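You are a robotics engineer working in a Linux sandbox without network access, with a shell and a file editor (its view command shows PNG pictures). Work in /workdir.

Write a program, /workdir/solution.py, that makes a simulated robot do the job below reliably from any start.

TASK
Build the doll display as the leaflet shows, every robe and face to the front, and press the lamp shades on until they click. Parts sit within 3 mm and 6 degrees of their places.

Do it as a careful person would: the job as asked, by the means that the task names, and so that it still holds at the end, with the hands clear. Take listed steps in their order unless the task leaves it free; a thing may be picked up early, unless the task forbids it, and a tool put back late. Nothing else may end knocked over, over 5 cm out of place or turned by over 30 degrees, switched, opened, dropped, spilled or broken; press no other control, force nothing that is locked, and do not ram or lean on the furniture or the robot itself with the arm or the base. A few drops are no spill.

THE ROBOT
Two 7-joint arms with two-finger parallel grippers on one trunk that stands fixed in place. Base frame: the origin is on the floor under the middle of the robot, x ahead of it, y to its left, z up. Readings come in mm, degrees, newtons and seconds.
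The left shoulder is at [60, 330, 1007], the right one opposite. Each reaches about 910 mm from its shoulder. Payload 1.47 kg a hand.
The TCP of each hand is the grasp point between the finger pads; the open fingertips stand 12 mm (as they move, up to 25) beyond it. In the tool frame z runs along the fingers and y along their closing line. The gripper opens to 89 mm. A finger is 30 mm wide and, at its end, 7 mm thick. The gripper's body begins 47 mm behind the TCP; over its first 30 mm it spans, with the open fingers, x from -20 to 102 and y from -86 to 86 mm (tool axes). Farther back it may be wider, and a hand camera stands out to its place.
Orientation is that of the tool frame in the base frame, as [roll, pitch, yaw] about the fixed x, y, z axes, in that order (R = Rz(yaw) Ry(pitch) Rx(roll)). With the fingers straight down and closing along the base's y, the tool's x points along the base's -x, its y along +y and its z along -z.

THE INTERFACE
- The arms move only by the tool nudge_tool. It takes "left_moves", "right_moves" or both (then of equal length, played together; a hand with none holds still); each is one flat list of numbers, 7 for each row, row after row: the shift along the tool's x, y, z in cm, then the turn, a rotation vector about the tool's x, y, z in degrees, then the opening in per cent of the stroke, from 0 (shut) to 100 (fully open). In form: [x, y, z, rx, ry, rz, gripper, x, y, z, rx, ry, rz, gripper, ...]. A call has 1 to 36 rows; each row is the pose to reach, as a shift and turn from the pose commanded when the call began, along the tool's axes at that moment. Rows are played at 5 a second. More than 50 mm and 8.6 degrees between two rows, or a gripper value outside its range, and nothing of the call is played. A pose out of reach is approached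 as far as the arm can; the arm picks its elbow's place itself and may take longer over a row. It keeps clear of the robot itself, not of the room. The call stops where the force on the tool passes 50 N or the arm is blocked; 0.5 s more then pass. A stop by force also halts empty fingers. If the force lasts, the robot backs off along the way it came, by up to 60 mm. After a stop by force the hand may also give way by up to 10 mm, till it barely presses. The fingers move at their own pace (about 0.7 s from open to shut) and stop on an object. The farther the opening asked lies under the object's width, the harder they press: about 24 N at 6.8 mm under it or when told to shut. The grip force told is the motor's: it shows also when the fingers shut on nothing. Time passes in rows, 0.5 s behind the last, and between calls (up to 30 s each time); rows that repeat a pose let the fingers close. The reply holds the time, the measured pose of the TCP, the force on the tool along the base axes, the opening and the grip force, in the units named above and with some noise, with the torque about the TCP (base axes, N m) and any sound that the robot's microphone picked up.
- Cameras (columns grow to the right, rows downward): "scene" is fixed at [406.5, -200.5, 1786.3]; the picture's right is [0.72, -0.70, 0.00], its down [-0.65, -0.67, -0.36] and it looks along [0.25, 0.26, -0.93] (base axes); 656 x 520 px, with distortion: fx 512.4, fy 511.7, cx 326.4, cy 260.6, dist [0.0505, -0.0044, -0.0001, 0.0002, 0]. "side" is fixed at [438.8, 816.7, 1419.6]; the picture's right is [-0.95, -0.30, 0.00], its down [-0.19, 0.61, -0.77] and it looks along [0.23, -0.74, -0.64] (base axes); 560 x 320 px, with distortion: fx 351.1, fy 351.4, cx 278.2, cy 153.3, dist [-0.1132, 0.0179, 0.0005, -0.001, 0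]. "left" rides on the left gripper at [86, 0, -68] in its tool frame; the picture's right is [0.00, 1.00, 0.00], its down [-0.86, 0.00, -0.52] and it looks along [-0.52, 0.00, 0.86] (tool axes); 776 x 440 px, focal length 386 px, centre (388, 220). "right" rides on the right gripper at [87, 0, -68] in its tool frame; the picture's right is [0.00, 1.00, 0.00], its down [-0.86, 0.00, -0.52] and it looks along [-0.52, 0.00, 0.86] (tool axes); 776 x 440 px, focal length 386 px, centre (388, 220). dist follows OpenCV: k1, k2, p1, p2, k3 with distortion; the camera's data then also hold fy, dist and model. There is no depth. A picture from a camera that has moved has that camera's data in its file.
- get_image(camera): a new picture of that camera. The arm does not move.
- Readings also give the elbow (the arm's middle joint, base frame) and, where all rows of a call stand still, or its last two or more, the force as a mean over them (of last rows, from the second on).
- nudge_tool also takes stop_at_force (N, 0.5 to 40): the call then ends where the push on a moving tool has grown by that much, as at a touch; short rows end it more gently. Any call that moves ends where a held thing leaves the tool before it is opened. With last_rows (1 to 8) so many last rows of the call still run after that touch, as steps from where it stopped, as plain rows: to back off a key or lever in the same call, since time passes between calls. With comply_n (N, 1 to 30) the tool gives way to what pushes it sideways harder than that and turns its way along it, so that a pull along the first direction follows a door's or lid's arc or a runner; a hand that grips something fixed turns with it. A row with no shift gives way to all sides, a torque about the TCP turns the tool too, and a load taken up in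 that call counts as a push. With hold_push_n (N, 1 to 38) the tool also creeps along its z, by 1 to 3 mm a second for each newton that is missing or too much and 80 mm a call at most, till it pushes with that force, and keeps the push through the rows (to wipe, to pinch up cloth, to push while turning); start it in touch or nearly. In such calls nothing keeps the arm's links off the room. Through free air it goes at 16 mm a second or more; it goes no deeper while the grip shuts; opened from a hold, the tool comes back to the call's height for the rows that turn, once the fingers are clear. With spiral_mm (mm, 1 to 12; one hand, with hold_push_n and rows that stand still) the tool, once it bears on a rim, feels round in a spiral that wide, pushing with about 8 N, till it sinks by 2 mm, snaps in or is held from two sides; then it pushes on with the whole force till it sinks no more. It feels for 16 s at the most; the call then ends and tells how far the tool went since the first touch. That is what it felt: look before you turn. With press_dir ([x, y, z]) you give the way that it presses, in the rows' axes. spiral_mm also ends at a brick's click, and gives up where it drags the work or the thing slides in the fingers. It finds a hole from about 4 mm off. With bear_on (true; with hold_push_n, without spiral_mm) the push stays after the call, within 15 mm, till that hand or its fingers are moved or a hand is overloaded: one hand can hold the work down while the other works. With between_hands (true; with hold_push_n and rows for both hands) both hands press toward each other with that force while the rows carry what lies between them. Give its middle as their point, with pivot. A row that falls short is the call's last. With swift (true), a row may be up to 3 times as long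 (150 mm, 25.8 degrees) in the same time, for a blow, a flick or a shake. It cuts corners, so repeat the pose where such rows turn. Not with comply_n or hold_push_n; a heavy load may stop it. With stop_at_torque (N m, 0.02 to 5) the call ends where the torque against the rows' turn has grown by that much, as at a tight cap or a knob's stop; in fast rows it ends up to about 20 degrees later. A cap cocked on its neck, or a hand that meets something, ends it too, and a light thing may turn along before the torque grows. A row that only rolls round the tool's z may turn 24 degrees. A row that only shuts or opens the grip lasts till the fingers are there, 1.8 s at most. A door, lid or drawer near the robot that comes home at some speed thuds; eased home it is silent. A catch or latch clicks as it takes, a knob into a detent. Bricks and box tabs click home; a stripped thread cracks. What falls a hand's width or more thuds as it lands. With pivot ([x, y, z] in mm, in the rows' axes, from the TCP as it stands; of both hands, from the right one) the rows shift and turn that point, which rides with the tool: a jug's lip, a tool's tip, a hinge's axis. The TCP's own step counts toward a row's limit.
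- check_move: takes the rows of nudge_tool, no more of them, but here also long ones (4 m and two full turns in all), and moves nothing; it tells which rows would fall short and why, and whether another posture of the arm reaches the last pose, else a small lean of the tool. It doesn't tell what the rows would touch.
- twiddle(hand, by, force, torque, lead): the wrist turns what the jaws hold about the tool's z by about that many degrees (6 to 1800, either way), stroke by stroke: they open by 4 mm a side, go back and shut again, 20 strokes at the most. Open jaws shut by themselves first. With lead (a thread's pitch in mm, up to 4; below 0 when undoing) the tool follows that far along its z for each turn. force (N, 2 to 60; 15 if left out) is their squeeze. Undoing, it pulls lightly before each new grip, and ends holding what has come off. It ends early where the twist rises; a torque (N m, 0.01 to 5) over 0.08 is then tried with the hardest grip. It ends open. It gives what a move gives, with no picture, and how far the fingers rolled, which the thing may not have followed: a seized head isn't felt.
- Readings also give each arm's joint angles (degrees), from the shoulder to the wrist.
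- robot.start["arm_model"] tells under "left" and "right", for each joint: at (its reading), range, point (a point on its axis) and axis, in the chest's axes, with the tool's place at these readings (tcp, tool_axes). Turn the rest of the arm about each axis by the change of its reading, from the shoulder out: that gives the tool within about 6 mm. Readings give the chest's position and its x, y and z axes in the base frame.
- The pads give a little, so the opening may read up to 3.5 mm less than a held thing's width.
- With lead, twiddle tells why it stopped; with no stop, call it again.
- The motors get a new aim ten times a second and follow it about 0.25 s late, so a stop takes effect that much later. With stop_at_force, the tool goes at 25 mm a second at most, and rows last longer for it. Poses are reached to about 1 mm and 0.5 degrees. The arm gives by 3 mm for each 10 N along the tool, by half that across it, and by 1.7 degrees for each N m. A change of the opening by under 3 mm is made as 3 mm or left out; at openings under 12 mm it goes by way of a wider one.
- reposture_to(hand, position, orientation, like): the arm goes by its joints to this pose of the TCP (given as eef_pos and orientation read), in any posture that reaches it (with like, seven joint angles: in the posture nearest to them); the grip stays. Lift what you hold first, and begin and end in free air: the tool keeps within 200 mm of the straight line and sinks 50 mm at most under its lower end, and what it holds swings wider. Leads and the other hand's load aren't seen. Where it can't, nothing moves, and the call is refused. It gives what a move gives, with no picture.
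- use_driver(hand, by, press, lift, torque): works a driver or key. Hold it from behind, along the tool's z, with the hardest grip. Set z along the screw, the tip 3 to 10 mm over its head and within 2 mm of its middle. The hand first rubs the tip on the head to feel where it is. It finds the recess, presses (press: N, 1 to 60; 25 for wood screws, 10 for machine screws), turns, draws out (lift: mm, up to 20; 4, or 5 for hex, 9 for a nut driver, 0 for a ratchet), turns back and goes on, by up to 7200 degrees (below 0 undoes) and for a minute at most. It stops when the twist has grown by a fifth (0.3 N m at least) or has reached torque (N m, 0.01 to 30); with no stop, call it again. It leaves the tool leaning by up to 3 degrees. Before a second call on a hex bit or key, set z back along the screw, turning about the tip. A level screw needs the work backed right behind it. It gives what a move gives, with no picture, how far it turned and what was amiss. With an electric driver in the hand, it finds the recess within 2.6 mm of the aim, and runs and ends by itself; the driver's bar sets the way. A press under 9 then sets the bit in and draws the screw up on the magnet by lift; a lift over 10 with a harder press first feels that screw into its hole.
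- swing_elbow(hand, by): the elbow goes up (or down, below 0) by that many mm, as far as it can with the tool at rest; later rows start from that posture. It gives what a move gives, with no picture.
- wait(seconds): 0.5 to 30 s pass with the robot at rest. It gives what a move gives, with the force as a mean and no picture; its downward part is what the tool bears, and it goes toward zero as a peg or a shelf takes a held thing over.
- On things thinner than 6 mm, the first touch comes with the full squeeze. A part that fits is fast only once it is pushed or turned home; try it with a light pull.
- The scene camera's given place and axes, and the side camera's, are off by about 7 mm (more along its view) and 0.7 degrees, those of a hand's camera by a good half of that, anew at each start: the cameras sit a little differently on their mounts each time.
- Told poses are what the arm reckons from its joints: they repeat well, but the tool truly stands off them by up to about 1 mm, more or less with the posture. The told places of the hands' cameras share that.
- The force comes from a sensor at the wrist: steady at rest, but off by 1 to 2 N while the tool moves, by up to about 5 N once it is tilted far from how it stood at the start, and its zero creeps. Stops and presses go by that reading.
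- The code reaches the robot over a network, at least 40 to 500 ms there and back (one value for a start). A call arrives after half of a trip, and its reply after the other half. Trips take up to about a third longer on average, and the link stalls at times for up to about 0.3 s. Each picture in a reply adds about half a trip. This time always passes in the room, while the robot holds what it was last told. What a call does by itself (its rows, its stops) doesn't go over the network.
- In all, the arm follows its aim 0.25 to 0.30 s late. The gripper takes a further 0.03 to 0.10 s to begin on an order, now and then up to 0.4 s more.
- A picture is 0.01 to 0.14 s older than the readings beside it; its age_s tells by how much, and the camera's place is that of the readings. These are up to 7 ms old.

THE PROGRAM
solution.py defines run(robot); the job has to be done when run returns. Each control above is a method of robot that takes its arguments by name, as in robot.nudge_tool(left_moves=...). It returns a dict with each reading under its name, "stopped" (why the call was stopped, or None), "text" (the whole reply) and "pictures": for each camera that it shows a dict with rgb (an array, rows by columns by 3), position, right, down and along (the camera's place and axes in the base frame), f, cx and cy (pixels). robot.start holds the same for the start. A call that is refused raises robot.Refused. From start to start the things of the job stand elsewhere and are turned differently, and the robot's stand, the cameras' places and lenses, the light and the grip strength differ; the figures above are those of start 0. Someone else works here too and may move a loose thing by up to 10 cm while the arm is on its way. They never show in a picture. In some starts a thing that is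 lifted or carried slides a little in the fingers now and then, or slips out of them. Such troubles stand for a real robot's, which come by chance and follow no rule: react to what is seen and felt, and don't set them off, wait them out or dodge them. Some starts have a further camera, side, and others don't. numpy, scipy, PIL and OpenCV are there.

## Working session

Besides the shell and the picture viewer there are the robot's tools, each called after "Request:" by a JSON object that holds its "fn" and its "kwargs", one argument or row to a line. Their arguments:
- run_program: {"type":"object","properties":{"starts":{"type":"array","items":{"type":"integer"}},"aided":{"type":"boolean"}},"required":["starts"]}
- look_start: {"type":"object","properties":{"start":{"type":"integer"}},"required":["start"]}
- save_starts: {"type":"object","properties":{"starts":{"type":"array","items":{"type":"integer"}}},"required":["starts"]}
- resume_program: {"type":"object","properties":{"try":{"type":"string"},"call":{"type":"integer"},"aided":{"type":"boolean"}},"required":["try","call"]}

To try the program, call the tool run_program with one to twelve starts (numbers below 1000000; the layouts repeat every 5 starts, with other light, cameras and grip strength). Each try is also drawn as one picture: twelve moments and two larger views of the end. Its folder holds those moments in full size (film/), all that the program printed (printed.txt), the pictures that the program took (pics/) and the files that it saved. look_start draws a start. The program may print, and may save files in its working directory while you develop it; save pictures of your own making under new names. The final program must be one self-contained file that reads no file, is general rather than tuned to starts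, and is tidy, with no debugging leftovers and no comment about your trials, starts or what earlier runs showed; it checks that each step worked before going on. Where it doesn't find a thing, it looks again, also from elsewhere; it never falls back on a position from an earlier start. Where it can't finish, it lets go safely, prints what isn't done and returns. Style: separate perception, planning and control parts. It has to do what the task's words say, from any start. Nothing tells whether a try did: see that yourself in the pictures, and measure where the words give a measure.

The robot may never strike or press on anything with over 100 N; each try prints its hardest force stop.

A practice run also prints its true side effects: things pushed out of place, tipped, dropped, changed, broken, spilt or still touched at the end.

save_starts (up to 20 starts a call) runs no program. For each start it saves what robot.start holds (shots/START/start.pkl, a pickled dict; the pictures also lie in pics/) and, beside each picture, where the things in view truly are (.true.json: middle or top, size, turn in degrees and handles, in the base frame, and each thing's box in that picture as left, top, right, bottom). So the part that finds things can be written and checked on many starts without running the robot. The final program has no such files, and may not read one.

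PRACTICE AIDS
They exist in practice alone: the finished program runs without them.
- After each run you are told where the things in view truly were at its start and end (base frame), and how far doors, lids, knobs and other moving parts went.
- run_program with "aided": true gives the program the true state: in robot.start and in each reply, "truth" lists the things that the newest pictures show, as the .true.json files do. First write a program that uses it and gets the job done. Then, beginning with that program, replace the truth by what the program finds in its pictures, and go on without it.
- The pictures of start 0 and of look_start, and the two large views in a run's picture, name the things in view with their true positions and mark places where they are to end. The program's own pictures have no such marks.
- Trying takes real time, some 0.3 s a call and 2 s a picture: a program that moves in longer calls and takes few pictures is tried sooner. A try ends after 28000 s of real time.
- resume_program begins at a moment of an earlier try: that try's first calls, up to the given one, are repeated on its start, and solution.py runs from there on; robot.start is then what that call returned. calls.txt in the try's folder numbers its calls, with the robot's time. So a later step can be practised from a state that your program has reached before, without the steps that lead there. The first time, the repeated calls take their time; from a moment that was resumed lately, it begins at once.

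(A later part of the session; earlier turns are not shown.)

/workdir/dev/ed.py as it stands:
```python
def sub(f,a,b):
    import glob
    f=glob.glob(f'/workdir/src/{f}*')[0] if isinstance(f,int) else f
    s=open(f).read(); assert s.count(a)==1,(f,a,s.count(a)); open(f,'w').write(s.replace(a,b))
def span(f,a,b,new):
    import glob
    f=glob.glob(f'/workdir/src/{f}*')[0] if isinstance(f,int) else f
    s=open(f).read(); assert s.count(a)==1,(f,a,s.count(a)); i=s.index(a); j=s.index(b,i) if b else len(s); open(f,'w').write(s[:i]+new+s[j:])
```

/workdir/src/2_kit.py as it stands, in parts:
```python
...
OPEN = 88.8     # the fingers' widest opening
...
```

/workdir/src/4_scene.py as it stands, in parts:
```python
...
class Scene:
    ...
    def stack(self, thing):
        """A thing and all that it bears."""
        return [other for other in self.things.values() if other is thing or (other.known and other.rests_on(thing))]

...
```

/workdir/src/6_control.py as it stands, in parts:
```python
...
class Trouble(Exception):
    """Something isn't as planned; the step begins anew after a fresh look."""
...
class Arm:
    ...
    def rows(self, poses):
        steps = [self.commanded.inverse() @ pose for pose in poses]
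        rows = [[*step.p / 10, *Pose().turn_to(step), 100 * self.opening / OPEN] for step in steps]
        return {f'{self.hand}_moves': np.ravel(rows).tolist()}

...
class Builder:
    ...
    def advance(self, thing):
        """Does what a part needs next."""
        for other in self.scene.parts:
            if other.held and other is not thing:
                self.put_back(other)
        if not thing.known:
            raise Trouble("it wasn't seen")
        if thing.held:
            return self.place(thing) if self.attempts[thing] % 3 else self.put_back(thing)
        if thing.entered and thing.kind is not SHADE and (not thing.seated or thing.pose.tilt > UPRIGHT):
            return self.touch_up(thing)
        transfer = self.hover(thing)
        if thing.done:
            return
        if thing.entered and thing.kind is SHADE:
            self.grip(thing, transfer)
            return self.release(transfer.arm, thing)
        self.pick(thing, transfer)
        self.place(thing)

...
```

```bash
cd /workdir && cp -r src src_047 && python3 -c "import black" 2>&1 | tail -1; python3 -c "import pyflakes" 2>&1 | tail -1; cat src/1_solids.py; sed -n 125,357p src/3_fit.py
```

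```text
ModuleNotFoundError: No module named 'black'
ModuleNotFoundError: No module named 'pyflakes'
def ring(radius, z, at=(0, 0), count=40):
    """A closed level circle, counter-clockwise."""
    angle = np.linspace(0, 2 * np.pi, count + 1)
    return np.c_[at[0] + radius * np.cos(angle), at[1] + radius * np.sin(angle), np.full(count + 1, z)]


FACINGS = unit(np.concatenate([ring(np.cos(e), np.sin(e), count=16)[:-1] for e in np.radians([-60, -30, 0, 15, 30, 60])]
                              + [[UP, -UP]]))
ANY, DARK, LIGHT, RED = np.zeros(3), unit([-1, -1, -1]), unit([1, 1, 1]), unit([2, -1, -1])


class Solid:
    """A convex piece. tone: the colour direction in which its outline stands out (None: it isn't traced)."""

    def __init__(self, points, paint=None, tone=ANY):
        self.points, self.paint, self.tone = np.asarray(points, float), paint, tone
        self.centre = (self.points.min(0) + self.points.max(0)) / 2
        self.radius = np.linalg.norm(self.points - self.centre, axis=1).max()
        self.normals = FACINGS
        if len(self.points) <= 40:
            self.normals = np.unique(ConvexHull(self.points).equations[:, :3].round(5), axis=0)
        self.offsets = (self.points @ self.normals.T).max(0)

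    def distance(self, points):
        return (points @ self.normals.T - self.offsets).max(-1)

    def crossing(self, origins, ways, grow=0.):
        """How far along their ways lines enter and leave the piece, grown by so many mm."""
        rate = ways @ self.normals.T
        at = (self.offsets + grow - origins @ self.normals.T) / np.where(np.abs(rate) < 1e-9, 1e-9, rate)
        return np.where(rate <= -1e-9, at, -np.inf).max(-1), np.where(rate > -1e-9, at, np.inf).min(-1)

    def surface(self, spacing):
        """Points spread over the piece's faces, and the normals there."""
        hull, random = ConvexHull(self.points), np.random.default_rng(0)
        corners = self.points[hull.simplices]
        area = np.cumsum(np.linalg.norm(np.cross(corners[:, 1] - corners[:, 0], corners[:, 2] - corners[:, 0]), axis=1)) / 2
        faces = np.searchsorted(area, np.arange(0, area[-1], spacing ** 2))
        return np.einsum('nk,nkc->nc', random.dirichlet([1, 1, 1], len(faces)), corners[faces]), hull.equations[faces, :3]


class Mark:
    """A painted edge or a rim. Seen from outside, the side that has the tone lies left of its points' way.

    It shows where the sine of the viewing angle is over grazing.
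    """

    def __init__(self, points, normals, tone, grazing=0.25):
        self.points, self.tone, self.grazing = np.asarray(points, float), tone, grazing
        self.normals = np.broadcast_to(unit(normals), self.points.shape)


class Shape:
    """Solids and marks, true to within roughness. white tells which points of the surface are painted over in white."""

    def __init__(self, solids, marks=(), white=None, roughness=0.45):
        self.solids, self.marks, self.white, self.roughness = list(solids), list(marks), white, roughness
        self.points = np.concatenate([piece.points for piece in self.solids + self.marks])
        self.centre = (self.points.min(0) + self.points.max(0)) / 2
        self.radius = np.linalg.norm(self.points - self.centre, axis=1).max()
        self.height = self.points[:, 2].max()

    def distance(self, points):
        return np.min([solid.distance(points) for solid in self.solids], axis=0)

    def hides(self, pose, eye, points, grow=0., own=None):
        """Which points the shape hides from the eye.

        For the shape's own outline, own names each point's piece; it is also lost before another of its paint.
        """
        back = pose.inverse()
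        eye, points = back(eye), back(points)
        rays, length, hidden = unit(points - eye), np.linalg.norm(points - eye, axis=1), np.zeros(len(points), bool)
        to = self.centre - eye
        if not np.any(to @ to - (rays @ to) ** 2 < (self.radius + 2) ** 2):
            return hidden
        own = np.full(len(points), -1) if own is None else own
        paints = np.array([solid.paint for solid in self.solids] + [''] * (len(self.marks) + 1))[own]
        for index, solid in enumerate(self.solids):
            to = solid.centre - eye
            near = (to @ to - (rays @ to) ** 2 < (solid.radius + 2) ** 2) & (own != index)
            if near.any():
                alike = paints[near] == solid.paint
                enter, leave = solid.crossing(eye, rays[near], np.where(alike, 0.1, grow)[:, None])
                hidden[near] |= (enter < leave) & (leave > 0) & (alike | (enter < length[near] - 0.5))
        return hidden

    @cached_property
    def spots(self):
        """Some 200 points of the painted outer surface: places, normals and paints."""
        solids = [solid for solid in self.solids if solid.paint]
        spacing = np.sqrt(sum(ConvexHull(solid.points).area for solid in solids) / 240)
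        samples = [solid.surface(spacing) for solid in solids]
        points, normals = (np.concatenate(part) for part in zip(*samples))
        paints = np.repeat([PAINTS.index(solid.paint) for solid in solids], [len(places) for places, _ in samples])
        if self.white:
            paints[self.white(points)] = PAINTS.index('white')
        outer = self.distance(points + 0.2 * normals) > -0.6
        return points[outer], normals[outer], paints[outer]


def assembly(bodies):
    """One shape from several, each at its pose."""
    return Shape([Solid(pose(solid.points), solid.paint, solid.tone) for shape, pose in bodies for solid in shape.solids],
                 [Mark(pose(mark.points), mark.normals @ pose.R.T, mark.tone, mark.grazing)
                  for shape, pose in bodies for mark in shape.marks])


def lathe(profile, paint=None, tone=ANY, at=(0, 0), count=40):
    return Solid(np.concatenate([ring(r, z, at, count)[:-1] for r, z in profile]), paint, tone)


def arc(radius, z, rise, start=-87, end=87):
    """The profile of an upright ellipsoid between two latitudes."""
    return [(radius * np.cos(e), z + rise * np.sin(e)) for e in np.radians(np.linspace(start, end, (end - start) // 8))]


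def box(x, y, z, paint=None, tone=ANY):
    return Solid(list(product(x, y, z)), paint, tone)


def frame(x, y, z, tone):
    """A level rectangle whose inside has the tone."""
    return Mark([(x[i], y[j], z) for i, j in ((0, 0), (1, 0), (1, 1), (0, 1), (0, 0))], UP, tone)


def lacquered(x, y, z, tone):
    """The outline of a glossy box. A side that is seen at a grazing angle mirrors the table, so its upper edge shows."""
    corners, marks = frame(x, y, 0, tone).points, []
    for a, b in zip(corners, corners[1:]):
        outward = np.cross(b - a, UP)
        marks += [Mark(np.linspace(a, b, 7) + z[1] * UP, -outward, tone, -0.2), Mark(np.linspace(a, b, 7) + z[0] * UP, outward, tone, 0.3)]
    return marks


def motif(radius, z, rise, half, tone):
    """A mark on an ellipsoid's front, from the (longitude, latitude) of its right half, taken upward."""
    whole = np.radians([(-a, e) for a, e in half[::-1]] + half)
    a, e = (np.interp(np.arange(0, len(whole) - 0.9, 0.2), np.arange(len(whole)), v) for v in whole.T)
    ways = np.c_[-np.cos(e) * np.cos(a), -np.cos(e) * np.sin(a), np.sin(e)]
    return Mark(ways * [radius, radius, rise] + [0, 0, z], ways / [radius, radius, rise], tone)


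    segment, before, after = (np.clip(np.searchsorted(ends, at + d) - 1, 0, len(steps) - 1) for d in (0, -1.5, 1.5))
    smooth = np.sum(unit(steps[before]) * unit(steps[after]), axis=1) > 0.6
    return segment[smooth], ((at - ends[segment]) / np.maximum(lengths[segment], 1e-9))[smooth]


class Outline:
    """The edges of a shape that a view should show: points on the shape, outward normals in the picture, tones."""

    def __init__(self, shape, pose, view, blockers=(), spacing=3.):
        rows, first, eye = [np.zeros((0, 9))], 0, view.camera.p
        everywhere = pose(shape.points)
        for index, piece in enumerate(shape.solids + shape.marks):
            start, first = first, first + len(piece.points)
            points = everywhere[start:first]
            if piece.tone is None or ((points - eye) @ view.camera.R[:, 2]).min() < 10:
                continue
            pixels = view.project(points)
            if isinstance(piece, Solid):
                order = cv2.convexHull(pixels.astype(np.float32), clockwise=True, returnPoints=False)[:, 0]
                order, facing = np.r_[order, order[0]], np.ones(len(points), bool)
            else:
                order = np.arange(len(points))
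                facing = np.sum(piece.normals @ pose.R.T * unit(eye - points), axis=1) > piece.grazing
                if not facing.any():
                    continue
            segment, share = spread(pixels[order], spacing)
            a, b = order[segment], order[segment + 1]
            way = unit(pixels[b] - pixels[a])
            rows.append(np.c_[start + a, start + b, share, -way[:, 1], way[:, 0], np.full(len(a), index),
                              np.tile(piece.tone, (len(a), 1))][facing[a]])
        rows = np.concatenate(rows)
        a, b, share = rows[:, 0].astype(int), rows[:, 1].astype(int), rows[:, 2:3]
        points = shape.points[a] * (1 - share) + shape.points[b] * share
        world = pose(points)
        seen = view.contains(view.project(world))
        seen[seen] &= ~shape.hides(pose, eye, world[seen], -0.8, rows[seen, 5].astype(int))
        for other, other_pose in list(blockers) + [rider for rider in view.riders if rider[0] is not shape]:
            seen[seen] &= ~other.hides(other_pose, eye, world[seen], 0.8)
        self.view, self.points, self.rows = view, points[seen], rows[seen]
        self.normals, self.tones = rows[seen, 3:5], rows[seen, 6:]
        self.allowance = max(1., shape.roughness * view.f / np.linalg.norm(pose(shape.centre) - eye))  # pixels that an edge may be off

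    def across(self, pose):
        """Where the points fall, in pixels along their normals."""
        return np.sum(self.view.project(pose(self.points)) * self.normals, axis=1)

    def edge_strength(self, pose, reach):
        """How strong an edge of the right tone lies at each half pixel along each normal."""
        offsets = np.arange(-reach, reach + 0.01, 0.5)
        lines = self.view.project(pose(self.points))[:, None] + offsets[:, None] * self.normals[:, None]
        sideways = self.normals[:, None, ::-1] * [1, -1]
        colours = sum(self.view.sample(lines + k * sideways) for k in (-1, 0, 1)) / 3
        inward = -2 * gaussian_filter1d(colours, 1.2, axis=1, order=1)
        size = np.linalg.norm(inward, axis=2)
        toned = np.einsum('nsc,nc->ns', inward, self.tones)
        return np.where(self.tones.any(1)[:, None], np.clip(2.5 * toned, 0, size), size)


def nearest_edges(strength, reach, width):
    """Offset (px) and strength of the most telling edge on each search line."""
    offsets = np.arange(-reach, reach + 0.01, 0.5)
    before, here, after = strength[:, :-2], strength[:, 1:-1], strength[:, 2:]
    merit = np.where((here > before) & (here >= after), here / (here + 12) * np.exp(-(offsets[1:-1] / width) ** 2 / 2), 0)
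    best = merit.argmax(1)[:, None]
    before, here, after = (np.take_along_axis(v, best, 1)[:, 0] for v in (before, here, after))
    shift = np.clip(0.25 * (before - after) / np.minimum(before - 2 * here + after, -1e-6), -0.25, 0.25)
    return offsets[best[:, 0] + 1] + shift, np.where(merit.max(1) > 0, here, 0)


class Fit:
    """The pose at which a shape's edges lie on those in the views.

    slack is how far the guess may be off, along and about the given axes, with turns about a point of the shape.
    count is the number of edge samples that were met. score is their share, or less if few of them fix one direction.
    """

    def __init__(self, shape, guess, views, slack, blockers=(), axes=np.eye(3), pivot=None):
        self.guess, self.slack, self.axes, self.blockers = guess, np.array(slack, float), axes, blockers
        self.sights = [(shape, view) for view in views]
        self.pivot = guess(shape.centre if pivot is None else pivot)
        self.state = np.zeros(len(slack))
        for breadth in (1., 0.25):
            self.search(breadth)
        for width in (2., 1.2, 0.7):
            self.refine(width)

    @property
    def pose(self):
        return self.pose_at(self.state)

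    def pose_at(self, state):
        move = state * self.slack
        return self.guess.turned(self.axes @ move[3:6], self.pivot).shifted(self.axes @ move[:3])

    def sighted_at(self, state):
        """The pose to be drawn in each view."""
        return [self.pose_at(state)] * len(self.sights)

    def linearise(self, spacing):
        """The outlines with their poses, and how their samples move with the state."""
        steps = np.r_[np.zeros((1, len(self.state))), 1e-3 * np.eye(len(self.state))]
        outlines, slopes = [], [np.zeros((0, len(self.state)))]
        for (shape, view), poses in zip(self.sights, zip(*(self.sighted_at(self.state + step) for step in steps))):
            outline = Outline(shape, poses[0], view, self.blockers, spacing * max(1., shape.radius / 70))
            if len(outline.points):
                places = np.array([outline.across(pose) for pose in poses])
                outlines.append((outline, poses[0]))
                slopes.append(1e3 * (places[1:] - places[0]).T)
        return outlines, np.concatenate(slopes)

    def search(self, breadth):
        """A random search over the slack that narrows in on the best overlap with strong edges."""
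        outlines, slopes = self.linearise(4.5)
        if not outlines:
            return
        extent = breadth * np.percentile(np.linalg.norm(slopes, axis=1), 90)
        reach = int(np.clip(1.5 * extent + 3, 4, 90))
        strength = np.concatenate([outline.edge_strength(pose, reach) for outline, pose in outlines])
        strength = (strength / (strength + 12)).astype(np.float32)
        strength[:, [0, -1]] = 0
        random, lines = np.random.default_rng(0), np.arange(len(strength))
        tries, scatter = np.zeros((1, 6)), 0.7 * breadth
        for count in (1500, 600, 600, 600):
            tries = np.r_[tries, random.choice(tries, count) + scatter * random.normal(size=(count, 6))]
            blur = max(1., 0.25 * extent * scatter / breadth)
            table = gaussian_filter1d(maximum_filter1d(strength, 2 * int(blur) + 1, axis=1), blur, axis=1)
            columns = np.clip(np.rint(2 * (tries @ slopes.T + reach)), 0, 4 * reach).astype(int)
            merit = table[lines, columns].mean(1) - 0.004 * np.sum((tries + self.state) ** 2, axis=1)
            tries, scatter = tries[np.argsort(-merit)[:20]], 0.35 * scatter
        self.state = self.state + tries[0]

    def refine(self, width):
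        """A robust least-squares step onto the edges within about width pixels."""
        self.outlines, slopes = self.linearise(3.)
        self.score = self.count = 0
        if not self.outlines:
            return
        strength = np.concatenate([outline.edge_strength(pose, 6) for outline, pose in self.outlines])
        offsets, strength = nearest_edges(strength, 6, 1.5 * width)
        step = np.zeros(len(self.state))
        for _ in range(5):
            weights = strength ** 2 / (strength ** 2 + 100) / (1 + ((offsets - slopes @ step) / width) ** 2) ** 2
            normal = slopes.T @ (weights[:, None] * slopes) + np.eye(len(step))
            step = np.linalg.solve(normal, slopes.T @ (weights * offsets) - self.state)
        self.state = self.state + step
        self.judge(offsets - slopes @ step, strength, slopes[:, :3] / self.slack[:3])

    def judge(self, misses, strength, shifts):
        """Sets the score. The arm's poses are a little off, so each of many views may be off as a whole."""
        met, ends = [], np.cumsum([len(outline.points) for outline, _ in self.outlines])[:-1]
        for (outline, _), miss, edge in zip(self.outlines, np.split(misses, ends), np.split(strength > 4, ends)):
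            if len(self.sights) > 2:
                normals = outline.normals * (edge / (1 + (miss / 2) ** 2))[:, None]
                drift = np.linalg.solve(normals.T @ outline.normals + 5 * np.eye(2), normals.T @ miss)
                miss = miss - outline.normals @ drift.clip(-1.5, 1.5)
            met.append(edge & (np.abs(miss) < outline.allowance))
        met, floor = np.concatenate(met), 0.01 * np.sum(shifts ** 2) * np.eye(3)
        weakest = eigvalsh(shifts[met].T @ shifts[met] + met.mean() * floor, shifts.T @ shifts + floor)[0]
        self.score, self.count = min(met.mean(), weakest + 0.35), int(met.sum())


def simplest_fit(shape, guess, views, slack, *details):
    """Like Fit, but a thing is taken to have shifted or turned much only where that explains the views better."""
    best, found = -1, None
    for shifted, turned in (0.12, 0.12), (1, 0.12), (0.12, 1), (1, 1), (3.5, 3.5):
        cost = 0.025 * (shifted + turned)
        if 0.97 - cost > best:
            fit = Fit(shape, guess, views, np.repeat([shifted, turned], 3) * slack, *details)
            if fit.score - cost > best:
                best, found = fit.score - cost, fit
    return found


class MountFit(Fit):
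    """A camera's mount, refined on its own fingers and on a thing that it saw from several places."""

    def __init__(self, hand_view, shape, guess, views):
        self.guess, self.pivot, self.axes, self.blockers = guess, guess.p, np.eye(3), ()
        self.slack, self.state = np.array([4, 4, 4, 0.1, 0.1, 1, 2, 2, 2, 0.5, 0.5, 0.5]), np.zeros(12)
        self.sights = [(hand_view.riders[0][0], hand_view)] * 3 + [(shape, view) for view in views]
        for width in (3., 2., 2., 1.2, 0.7, 0.7):
            self.refine(width)
        self.mount = hand_view.camera @ self.error(self.state)

    def error(self, state):
        move = (state * self.slack)[6:]
        return Pose(move[:3], rotation('xyz', *move[3:]))

    def sighted_at(self, state):
        back, poses = self.error(state).inverse(), [Pose()] * 3 + [self.pose_at(state)] * (len(self.sights) - 3)
        return [view.camera @ back @ view.camera.inverse() @ pose for (_, view), pose in zip(self.sights, poses)]


def fingers_view(views):
    """A view in the tool frame in which the background of several pictures is washed out, and the mount that fits it."""
    picture = dict(views[0].picture, rgb=np.percentile([view.rgb for view in views], 75, axis=0))
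    view = View(picture, Pose(), views[0].mount, views[0].width)
    for slack in (7, 2):
        seen = Fit(view.riders[0][0], Pose(), [view], [slack] * 3 + [0.5] * 3, pivot=view.camera.p).pose
        view = view.remounted(seen.inverse() @ view.camera)
    return view


def whiteness(shape, pose, views, blockers):
    """Points all over a shape's main solid, each with the pixels that show it white less those that show the solid's paint."""
    main, pixels = shape.solids[0], 0
    points, normals = main.surface(main.radius / 20)
    points, normals = pose(points), normals @ pose.R.T
    for view in views:
        rays, found = view.camera.p - points, view.paint_at(view.paints, points)
        facing = np.sum(normals * unit(rays), axis=1)
        shown = (facing > 0.2) & ~shape.hides(pose, view.camera.p, points, -0.4, np.zeros(len(points), int))
        for other, other_pose in blockers:
            shown[shown] &= ~other.hides(other_pose, view.camera.p, points[shown])
        sign = 1 * np.isin(found, [PAINTS.index('white'), PAINTS.index('grey')]) - (found == PAINTS.index(main.paint))
        pixels = pixels + sign * shown * facing * (main.radius / 20 * view.f) ** 2 / np.sum(rays ** 2, axis=1)
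    return points, pixels


def best_spin(shape, pose, views, blockers):
    """The pose turned about its own axis so that the shape's edges and white patches agree best with the views."""
    points, pixels = whiteness(shape, pose, views, blockers) if shape.white else (None, None)

    def merit(turned):
        outlines = [Outline(shape, turned, view, blockers, 2.) for view in views]
        strength = np.concatenate([[]] + [o.edge_strength(turned, 2)[:, 2:-2].max(1) for o in outlines if len(o.points)])
        patches = pixels @ shape.white(turned.inverse()(points)) if shape.white else 0
        return np.sum(strength / (strength + 15) - 0.4) + patches / 30
    best = max((pose @ Pose.upright((0, 0, 0), spin) for spin in range(0, 360, 8)), key=merit)
    return best if merit(best) > merit(pose) + 8 else pose


class Terrain:
```

```bash
cd /workdir && python3 - <<'P'
exec(open('dev/ed.py').read())
sub(6,"""        if not thing.known:
            raise Trouble("it wasn't seen")
""","""        for needed in thing, thing.support:
            if not needed.known:
                raise Trouble(f"the {needed.name} wasn't seen")
""")
sub(6,"100 * self.opening / OPEN]","100 * min(1, self.opening / OPEN)]")
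P
cat > dev/wrap.py <<'P'
import tokenize,io,glob,ast
LIM=120
def once(s,skip):
    L=s.split('\n'); stack=[]; cand={}; prev=None
    for t in tokenize.generate_tokens(io.StringIO(s).readline):
        r,c=t.start
        if stack and prev and prev.end[0]==r and t.type not in (tokenize.NL,tokenize.COMMENT) and t.string not in ')]}':
            kind=0 if t.string=='for' else 1 if t.string in('if','else','or','and') else 1.5 if prev.string==',' else 2 if t.string in '+-|&' and c>prev.end[1] and L[r-1][t.end[1]]==' ' else 3 if t.string in ('*','/','@') and L[r-1][t.end[1]]==' ' else None
            if kind is not None: cand.setdefault(r,[]).append((len(stack),kind,c,stack[-1]))
        if t.type==tokenize.OP and t.string in '([{': stack.append(c+1)
        elif t.type==tokenize.OP and t.string in ')]}': stack.pop()
        prev=t
    for i,l in enumerate(L,1):
        if len(l)>LIM and l not in skip:
            ok=[(10*d+2*k-c/100,c,ind) for d,k,c,ind in cand.get(i,[]) if c<=LIM+1 and ind+len(l)-c<=LIM and ind<=52 and d<=min(x[0] for x in cand[i])]
            if not ok: skip.add(l); return s,True
            _,c,ind=min(ok); L[i-1:i]=[l[:c].rstrip(),' '*ind+l[c:]]; return '\n'.join(L),True
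    return s,False
for f in sorted(glob.glob('/workdir/src/*.py')):
    s=s0=open(f).read(); skip=set(); more=True
    while more: s,more=once(s,skip)
    assert ast.dump(ast.parse(s))==ast.dump(ast.parse(s0)); open(f,'w').write(s)
P
rm -rf src_pre; cp -r src src_pre; python3 dev/wrap.py; diff -r src_pre src | grep "^>" | cut -c3- | wc -l; awk 'length>120{print substr(FILENAME,5,1)":"FNR":"$0}' src/*.py
```

```text
126
1:131:    """The outline of a glossy box. A side that is seen at a grazing angle mirrors the table, so its upper edge shows."""
2:35:    """A dome with holes. collar gives the latitude and the spread of the robe's V-shaped edges, sash where its apron ends."""
2:49:        return (longitude < wide * np.minimum(1, (latitude - low) / (70 - low))) | ((longitude < belt) & (latitude > -18) & (latitude < sash))
2:130:    bites: tuple = ()          # best first: height, offset toward the hand, pad's corner (1: the camera's), distance from its edges
2:165:    return Kind(Shape([box((-x, x), (-y, y), (0, height), 'wood')], [frame((-x, x), (-y, y), height, unit([1, 0.3, -0.3]))] + mouths), holes=holes)
3:58:        """The number of the uppermost solid at each pixel, from 1 on, and the solids with their shapes in this order."""
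3:96:            shows = np.array([False] + [paint == solid.paint or (paint == 'white' and bool(shape.white)) for solid, shape in pieces])
3:323:    """A view in the tool frame in which the background of several pictures is washed out, and the mount that fits it."""
3:333:    """Points all over a shape's main solid, each with the pixels that show it white less those that show the solid's paint."""
3:386:        """How many of the margins each cloud of points keeps. Its lowest points may come close to what is under them."""
3:427:    """The best few tries of each of several groups that differ in place or axis; no place has more than five of the groups."""
4:7:    """A fallen leaf's pose. Its ends look alike, but it comes down on its foot, so that is the one nearer under where it fell from."""
4:13:    """A thing in the room. Its pose is kept relative to its base: a thing that bears it, an arm, or None for the floor."""
4:217:        """Groups of (pose, base) at which a thing may be, each with how far it may be off; the likelier groups first."""
4:229:        variants = [Pose.upright((0, 0, 0), 180)] if thing.support is None else [Pose((0, y, 0)) for y in (-25, 25) if thing.kind is STEP]
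5:101:    """Tool poses at which the pads meet a shape from opposite sides in any way, each with its width and what speaks against it.
5:103:    The shape's two sides are mapped in cells of 2 mm. The pads must meet much the same width whether they are a little off or not.
5:135:    """How a thing is gripped at its start (the tool's pose is in the thing's frame), where it is let go, and how far it then sinks."""
5:150:        """The tool's pose for the grip when the thing turns out to be a little off its start. The hand doesn't roll with it."""
5:186:        """The posture at one tool pose from which the arm gets on best to another, with a cost; (inf, None) without any."""
5:220:        Where the fingers have no room at its home, it may be let go part of the way in; a leaf between two others then leans
5:221:        forward. Failing that, it goes to where it can be gripped anew: upright or, at last, lying so that it can be stood up.
5:254:        """Sets of grips by which a thing may be taken, the usual ones first: jaws, grips, and merits by arm, spin and grip."""
5:257:            yield thing.base.jaws, [thing.local.inverse()], np.array([first_spin - (0 if arm is thing.base else np.inf) for arm in self.arms])
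5:279:        """The best way to bring a thing home or, where that can't be done in one go, nearer to it; None if there is none."""
5:339:            z = maximum_filter1d([pose.p[2] + terrain.lift(pose(clouds[round(8 * share)])) for pose, share in zip(poses, shares)], 3)
6:23:        """Takes in the readings. The joints move in steps, so the commanded pose is reckoned mainly from the last aim."""
6:28:        reached = aim and not reply['stopped'] and np.linalg.norm(aim.p - self.pose.p) < 2.5 and np.linalg.norm(aim.turn_to(self.pose)) < 1
6:104:        """Takes the tool over the things to a pose, or to as near above it as is clear; tells whether it found a way."""
6:134:        It arrives in an agile posture, or one like the given, in which the forearm has room to go so much below the goal.
6:143:            alike = np.abs(arrival - wanted).max() < 0.25 or (posture is None and chain.agility(arrival) > 0.5 * chain.agility(wanted))
6:165:        return self.visit(arm, [arm.aimed(np.r_[(np.add(place, shift)) * (1, arm.side), TABLE], distance, (heading + turn) * arm.side, tilt)
6:252:        """Grips a thing, rights it so that it doesn't bind in its seat, and lifts it. The weight tells if the seat comes along."""
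6:302:        """Carries a held thing to its place, or back, and sets it down. Where it meets a rim, it tries again close by."""
6:316:        """Lowers the tool till the held thing bears or may sink; tells whether it has entered its seat, and rises again if not."""
6:326:        """Pushes a gripped shade down, harder and harder till it snaps. Under load the tool yields forward, so it aims a little back."""
6:347:        """Measures whether a thing leans. A leaf's foot is bound to its slot, and its neighbours may have been brushed."""
6:356:        """With the shut fingers, pushes the top of a tipped leaf back over its foot, or presses a part that sticks lightly home."""
6:395:        return next((thing for thing in self.scene.parts if not thing.done and not (thing.entered and self.attempts[thing] >= 9)), None)
6:419:        """Takes the hands clear and looks at everything anew. Unless the thing slipped, it is to be handled otherwise."""
6:439:            if thing.known and thing.base is None and not thing.seated and np.linalg.norm(thing.middle - missed.get(thing, 0)) > 60:
```

```bash
cd /workdir; wc -l src/*.py; awk 'length>120{print substr(FILENAME,5,1)":"FNR":"$0}' src/*.py
```

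```text
    80 src/0_head.py
   147 src/1_solids.py
   260 src/2_kit.py
   456 src/3_fit.py
   267 src/4_scene.py
   370 src/5_plan.py
   478 src/6_control.py
  2058 total
1:131:    """The outline of a glossy box. A side that is seen at a grazing angle mirrors the table, so its upper edge shows."""
2:35:    """A dome with holes. collar gives the latitude and the spread of the robe's V-shaped edges, sash where its apron ends."""
2:49:        return (longitude < wide * np.minimum(1, (latitude - low) / (70 - low))) | ((longitude < belt) & (latitude > -18) & (latitude < sash))
2:130:    bites: tuple = ()          # best first: height, offset toward the hand, pad's corner (1: the camera's), distance from its edges
2:165:    return Kind(Shape([box((-x, x), (-y, y), (0, height), 'wood')], [frame((-x, x), (-y, y), height, unit([1, 0.3, -0.3]))] + mouths), holes=holes)
3:58:        """The number of the uppermost solid at each pixel, from 1 on, and the solids with their shapes in this order."""
3:96:            shows = np.array([False] + [paint == solid.paint or (paint == 'white' and bool(shape.white)) for solid, shape in pieces])
3:323:    """A view in the tool frame in which the background of several pictures is washed out, and the mount that fits it."""
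3:333:    """Points all over a shape's main solid, each with the pixels that show it white less those that show the solid's paint."""
3:386:        """How many of the margins each cloud of points keeps. Its lowest points may come close to what is under them."""
3:427:    """The best few tries of each of several groups that differ in place or axis; no place has more than five of the groups."""
4:7:    """A fallen leaf's pose. Its ends look alike, but it comes down on its foot, so that is the one nearer under where it fell from."""
4:13:    """A thing in the room. Its pose is kept relative to its base: a thing that bears it, an arm, or None for the floor."""
4:217:        """Groups of (pose, base) at which a thing may be, each with how far it may be off; the likelier groups first."""
4:229:        variants = [Pose.upright((0, 0, 0), 180)] if thing.support is None else [Pose((0, y, 0)) for y in (-25, 25) if thing.kind is STEP]
5:101:    """Tool poses at which the pads meet a shape from opposite sides in any way, each with its width and what speaks against it.
5:103:    The shape's two sides are mapped in cells of 2 mm. The pads must meet much the same width whether they are a little off or not.
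5:135:    """How a thing is gripped at its start (the tool's pose is in the thing's frame), where it is let go, and how far it then sinks."""
5:150:        """The tool's pose for the grip when the thing turns out to be a little off its start. The hand doesn't roll with it."""
5:186:        """The posture at one tool pose from which the arm gets on best to another, with a cost; (inf, None) without any."""
5:220:        Where the fingers have no room at its home, it may be let go part of the way in; a leaf between two others then leans
5:221:        forward. Failing that, it goes to where it can be gripped anew: upright or, at last, lying so that it can be stood up.
5:254:        """Sets of grips by which a thing may be taken, the usual ones first: jaws, grips, and merits by arm, spin and grip."""
5:257:            yield thing.base.jaws, [thing.local.inverse()], np.array([first_spin - (0 if arm is thing.base else np.inf) for arm in self.arms])
5:279:        """The best way to bring a thing home or, where that can't be done in one go, nearer to it; None if there is none."""
5:339:            z = maximum_filter1d([pose.p[2] + terrain.lift(pose(clouds[round(8 * share)])) for pose, share in zip(poses, shares)], 3)
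6:23:        """Takes in the readings. The joints move in steps, so the commanded pose is reckoned mainly from the last aim."""
6:28:        reached = aim and not reply['stopped'] and np.linalg.norm(aim.p - self.pose.p) < 2.5 and np.linalg.norm(aim.turn_to(self.pose)) < 1
6:104:        """Takes the tool over the things to a pose, or to as near above it as is clear; tells whether it found a way."""
6:134:        It arrives in an agile posture, or one like the given, in which the forearm has room to go so much below the goal.
6:143:            alike = np.abs(arrival - wanted).max() < 0.25 or (posture is None and chain.agility(arrival) > 0.5 * chain.agility(wanted))
6:165:        return self.visit(arm, [arm.aimed(np.r_[(np.add(place, shift)) * (1, arm.side), TABLE], distance, (heading + turn) * arm.side, tilt)
6:252:        """Grips a thing, rights it so that it doesn't bind in its seat, and lifts it. The weight tells if the seat comes along."""
6:302:        """Carries a held thing to its place, or back, and sets it down. Where it meets a rim, it tries again close by."""
6:316:        """Lowers the tool till the held thing bears or may sink; tells whether it has entered its seat, and rises again if not."""
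6:326:        """Pushes a gripped shade down, harder and harder till it snaps. Under load the tool yields forward, so it aims a little back."""
6:347:        """Measures whether a thing leans. A leaf's foot is bound to its slot, and its neighbours may have been brushed."""
6:356:        """With the shut fingers, pushes the top of a tipped leaf back over its foot, or presses a part that sticks lightly home."""
6:395:        return next((thing for thing in self.scene.parts if not thing.done and not (thing.entered and self.attempts[thing] >= 9)), None)
6:419:        """Takes the hands clear and looks at everything anew. Unless the thing slipped, it is to be handled otherwise."""
6:439:            if thing.known and thing.base is None and not thing.seated and np.linalg.norm(thing.middle - missed.get(thing, 0)) > 60:
```

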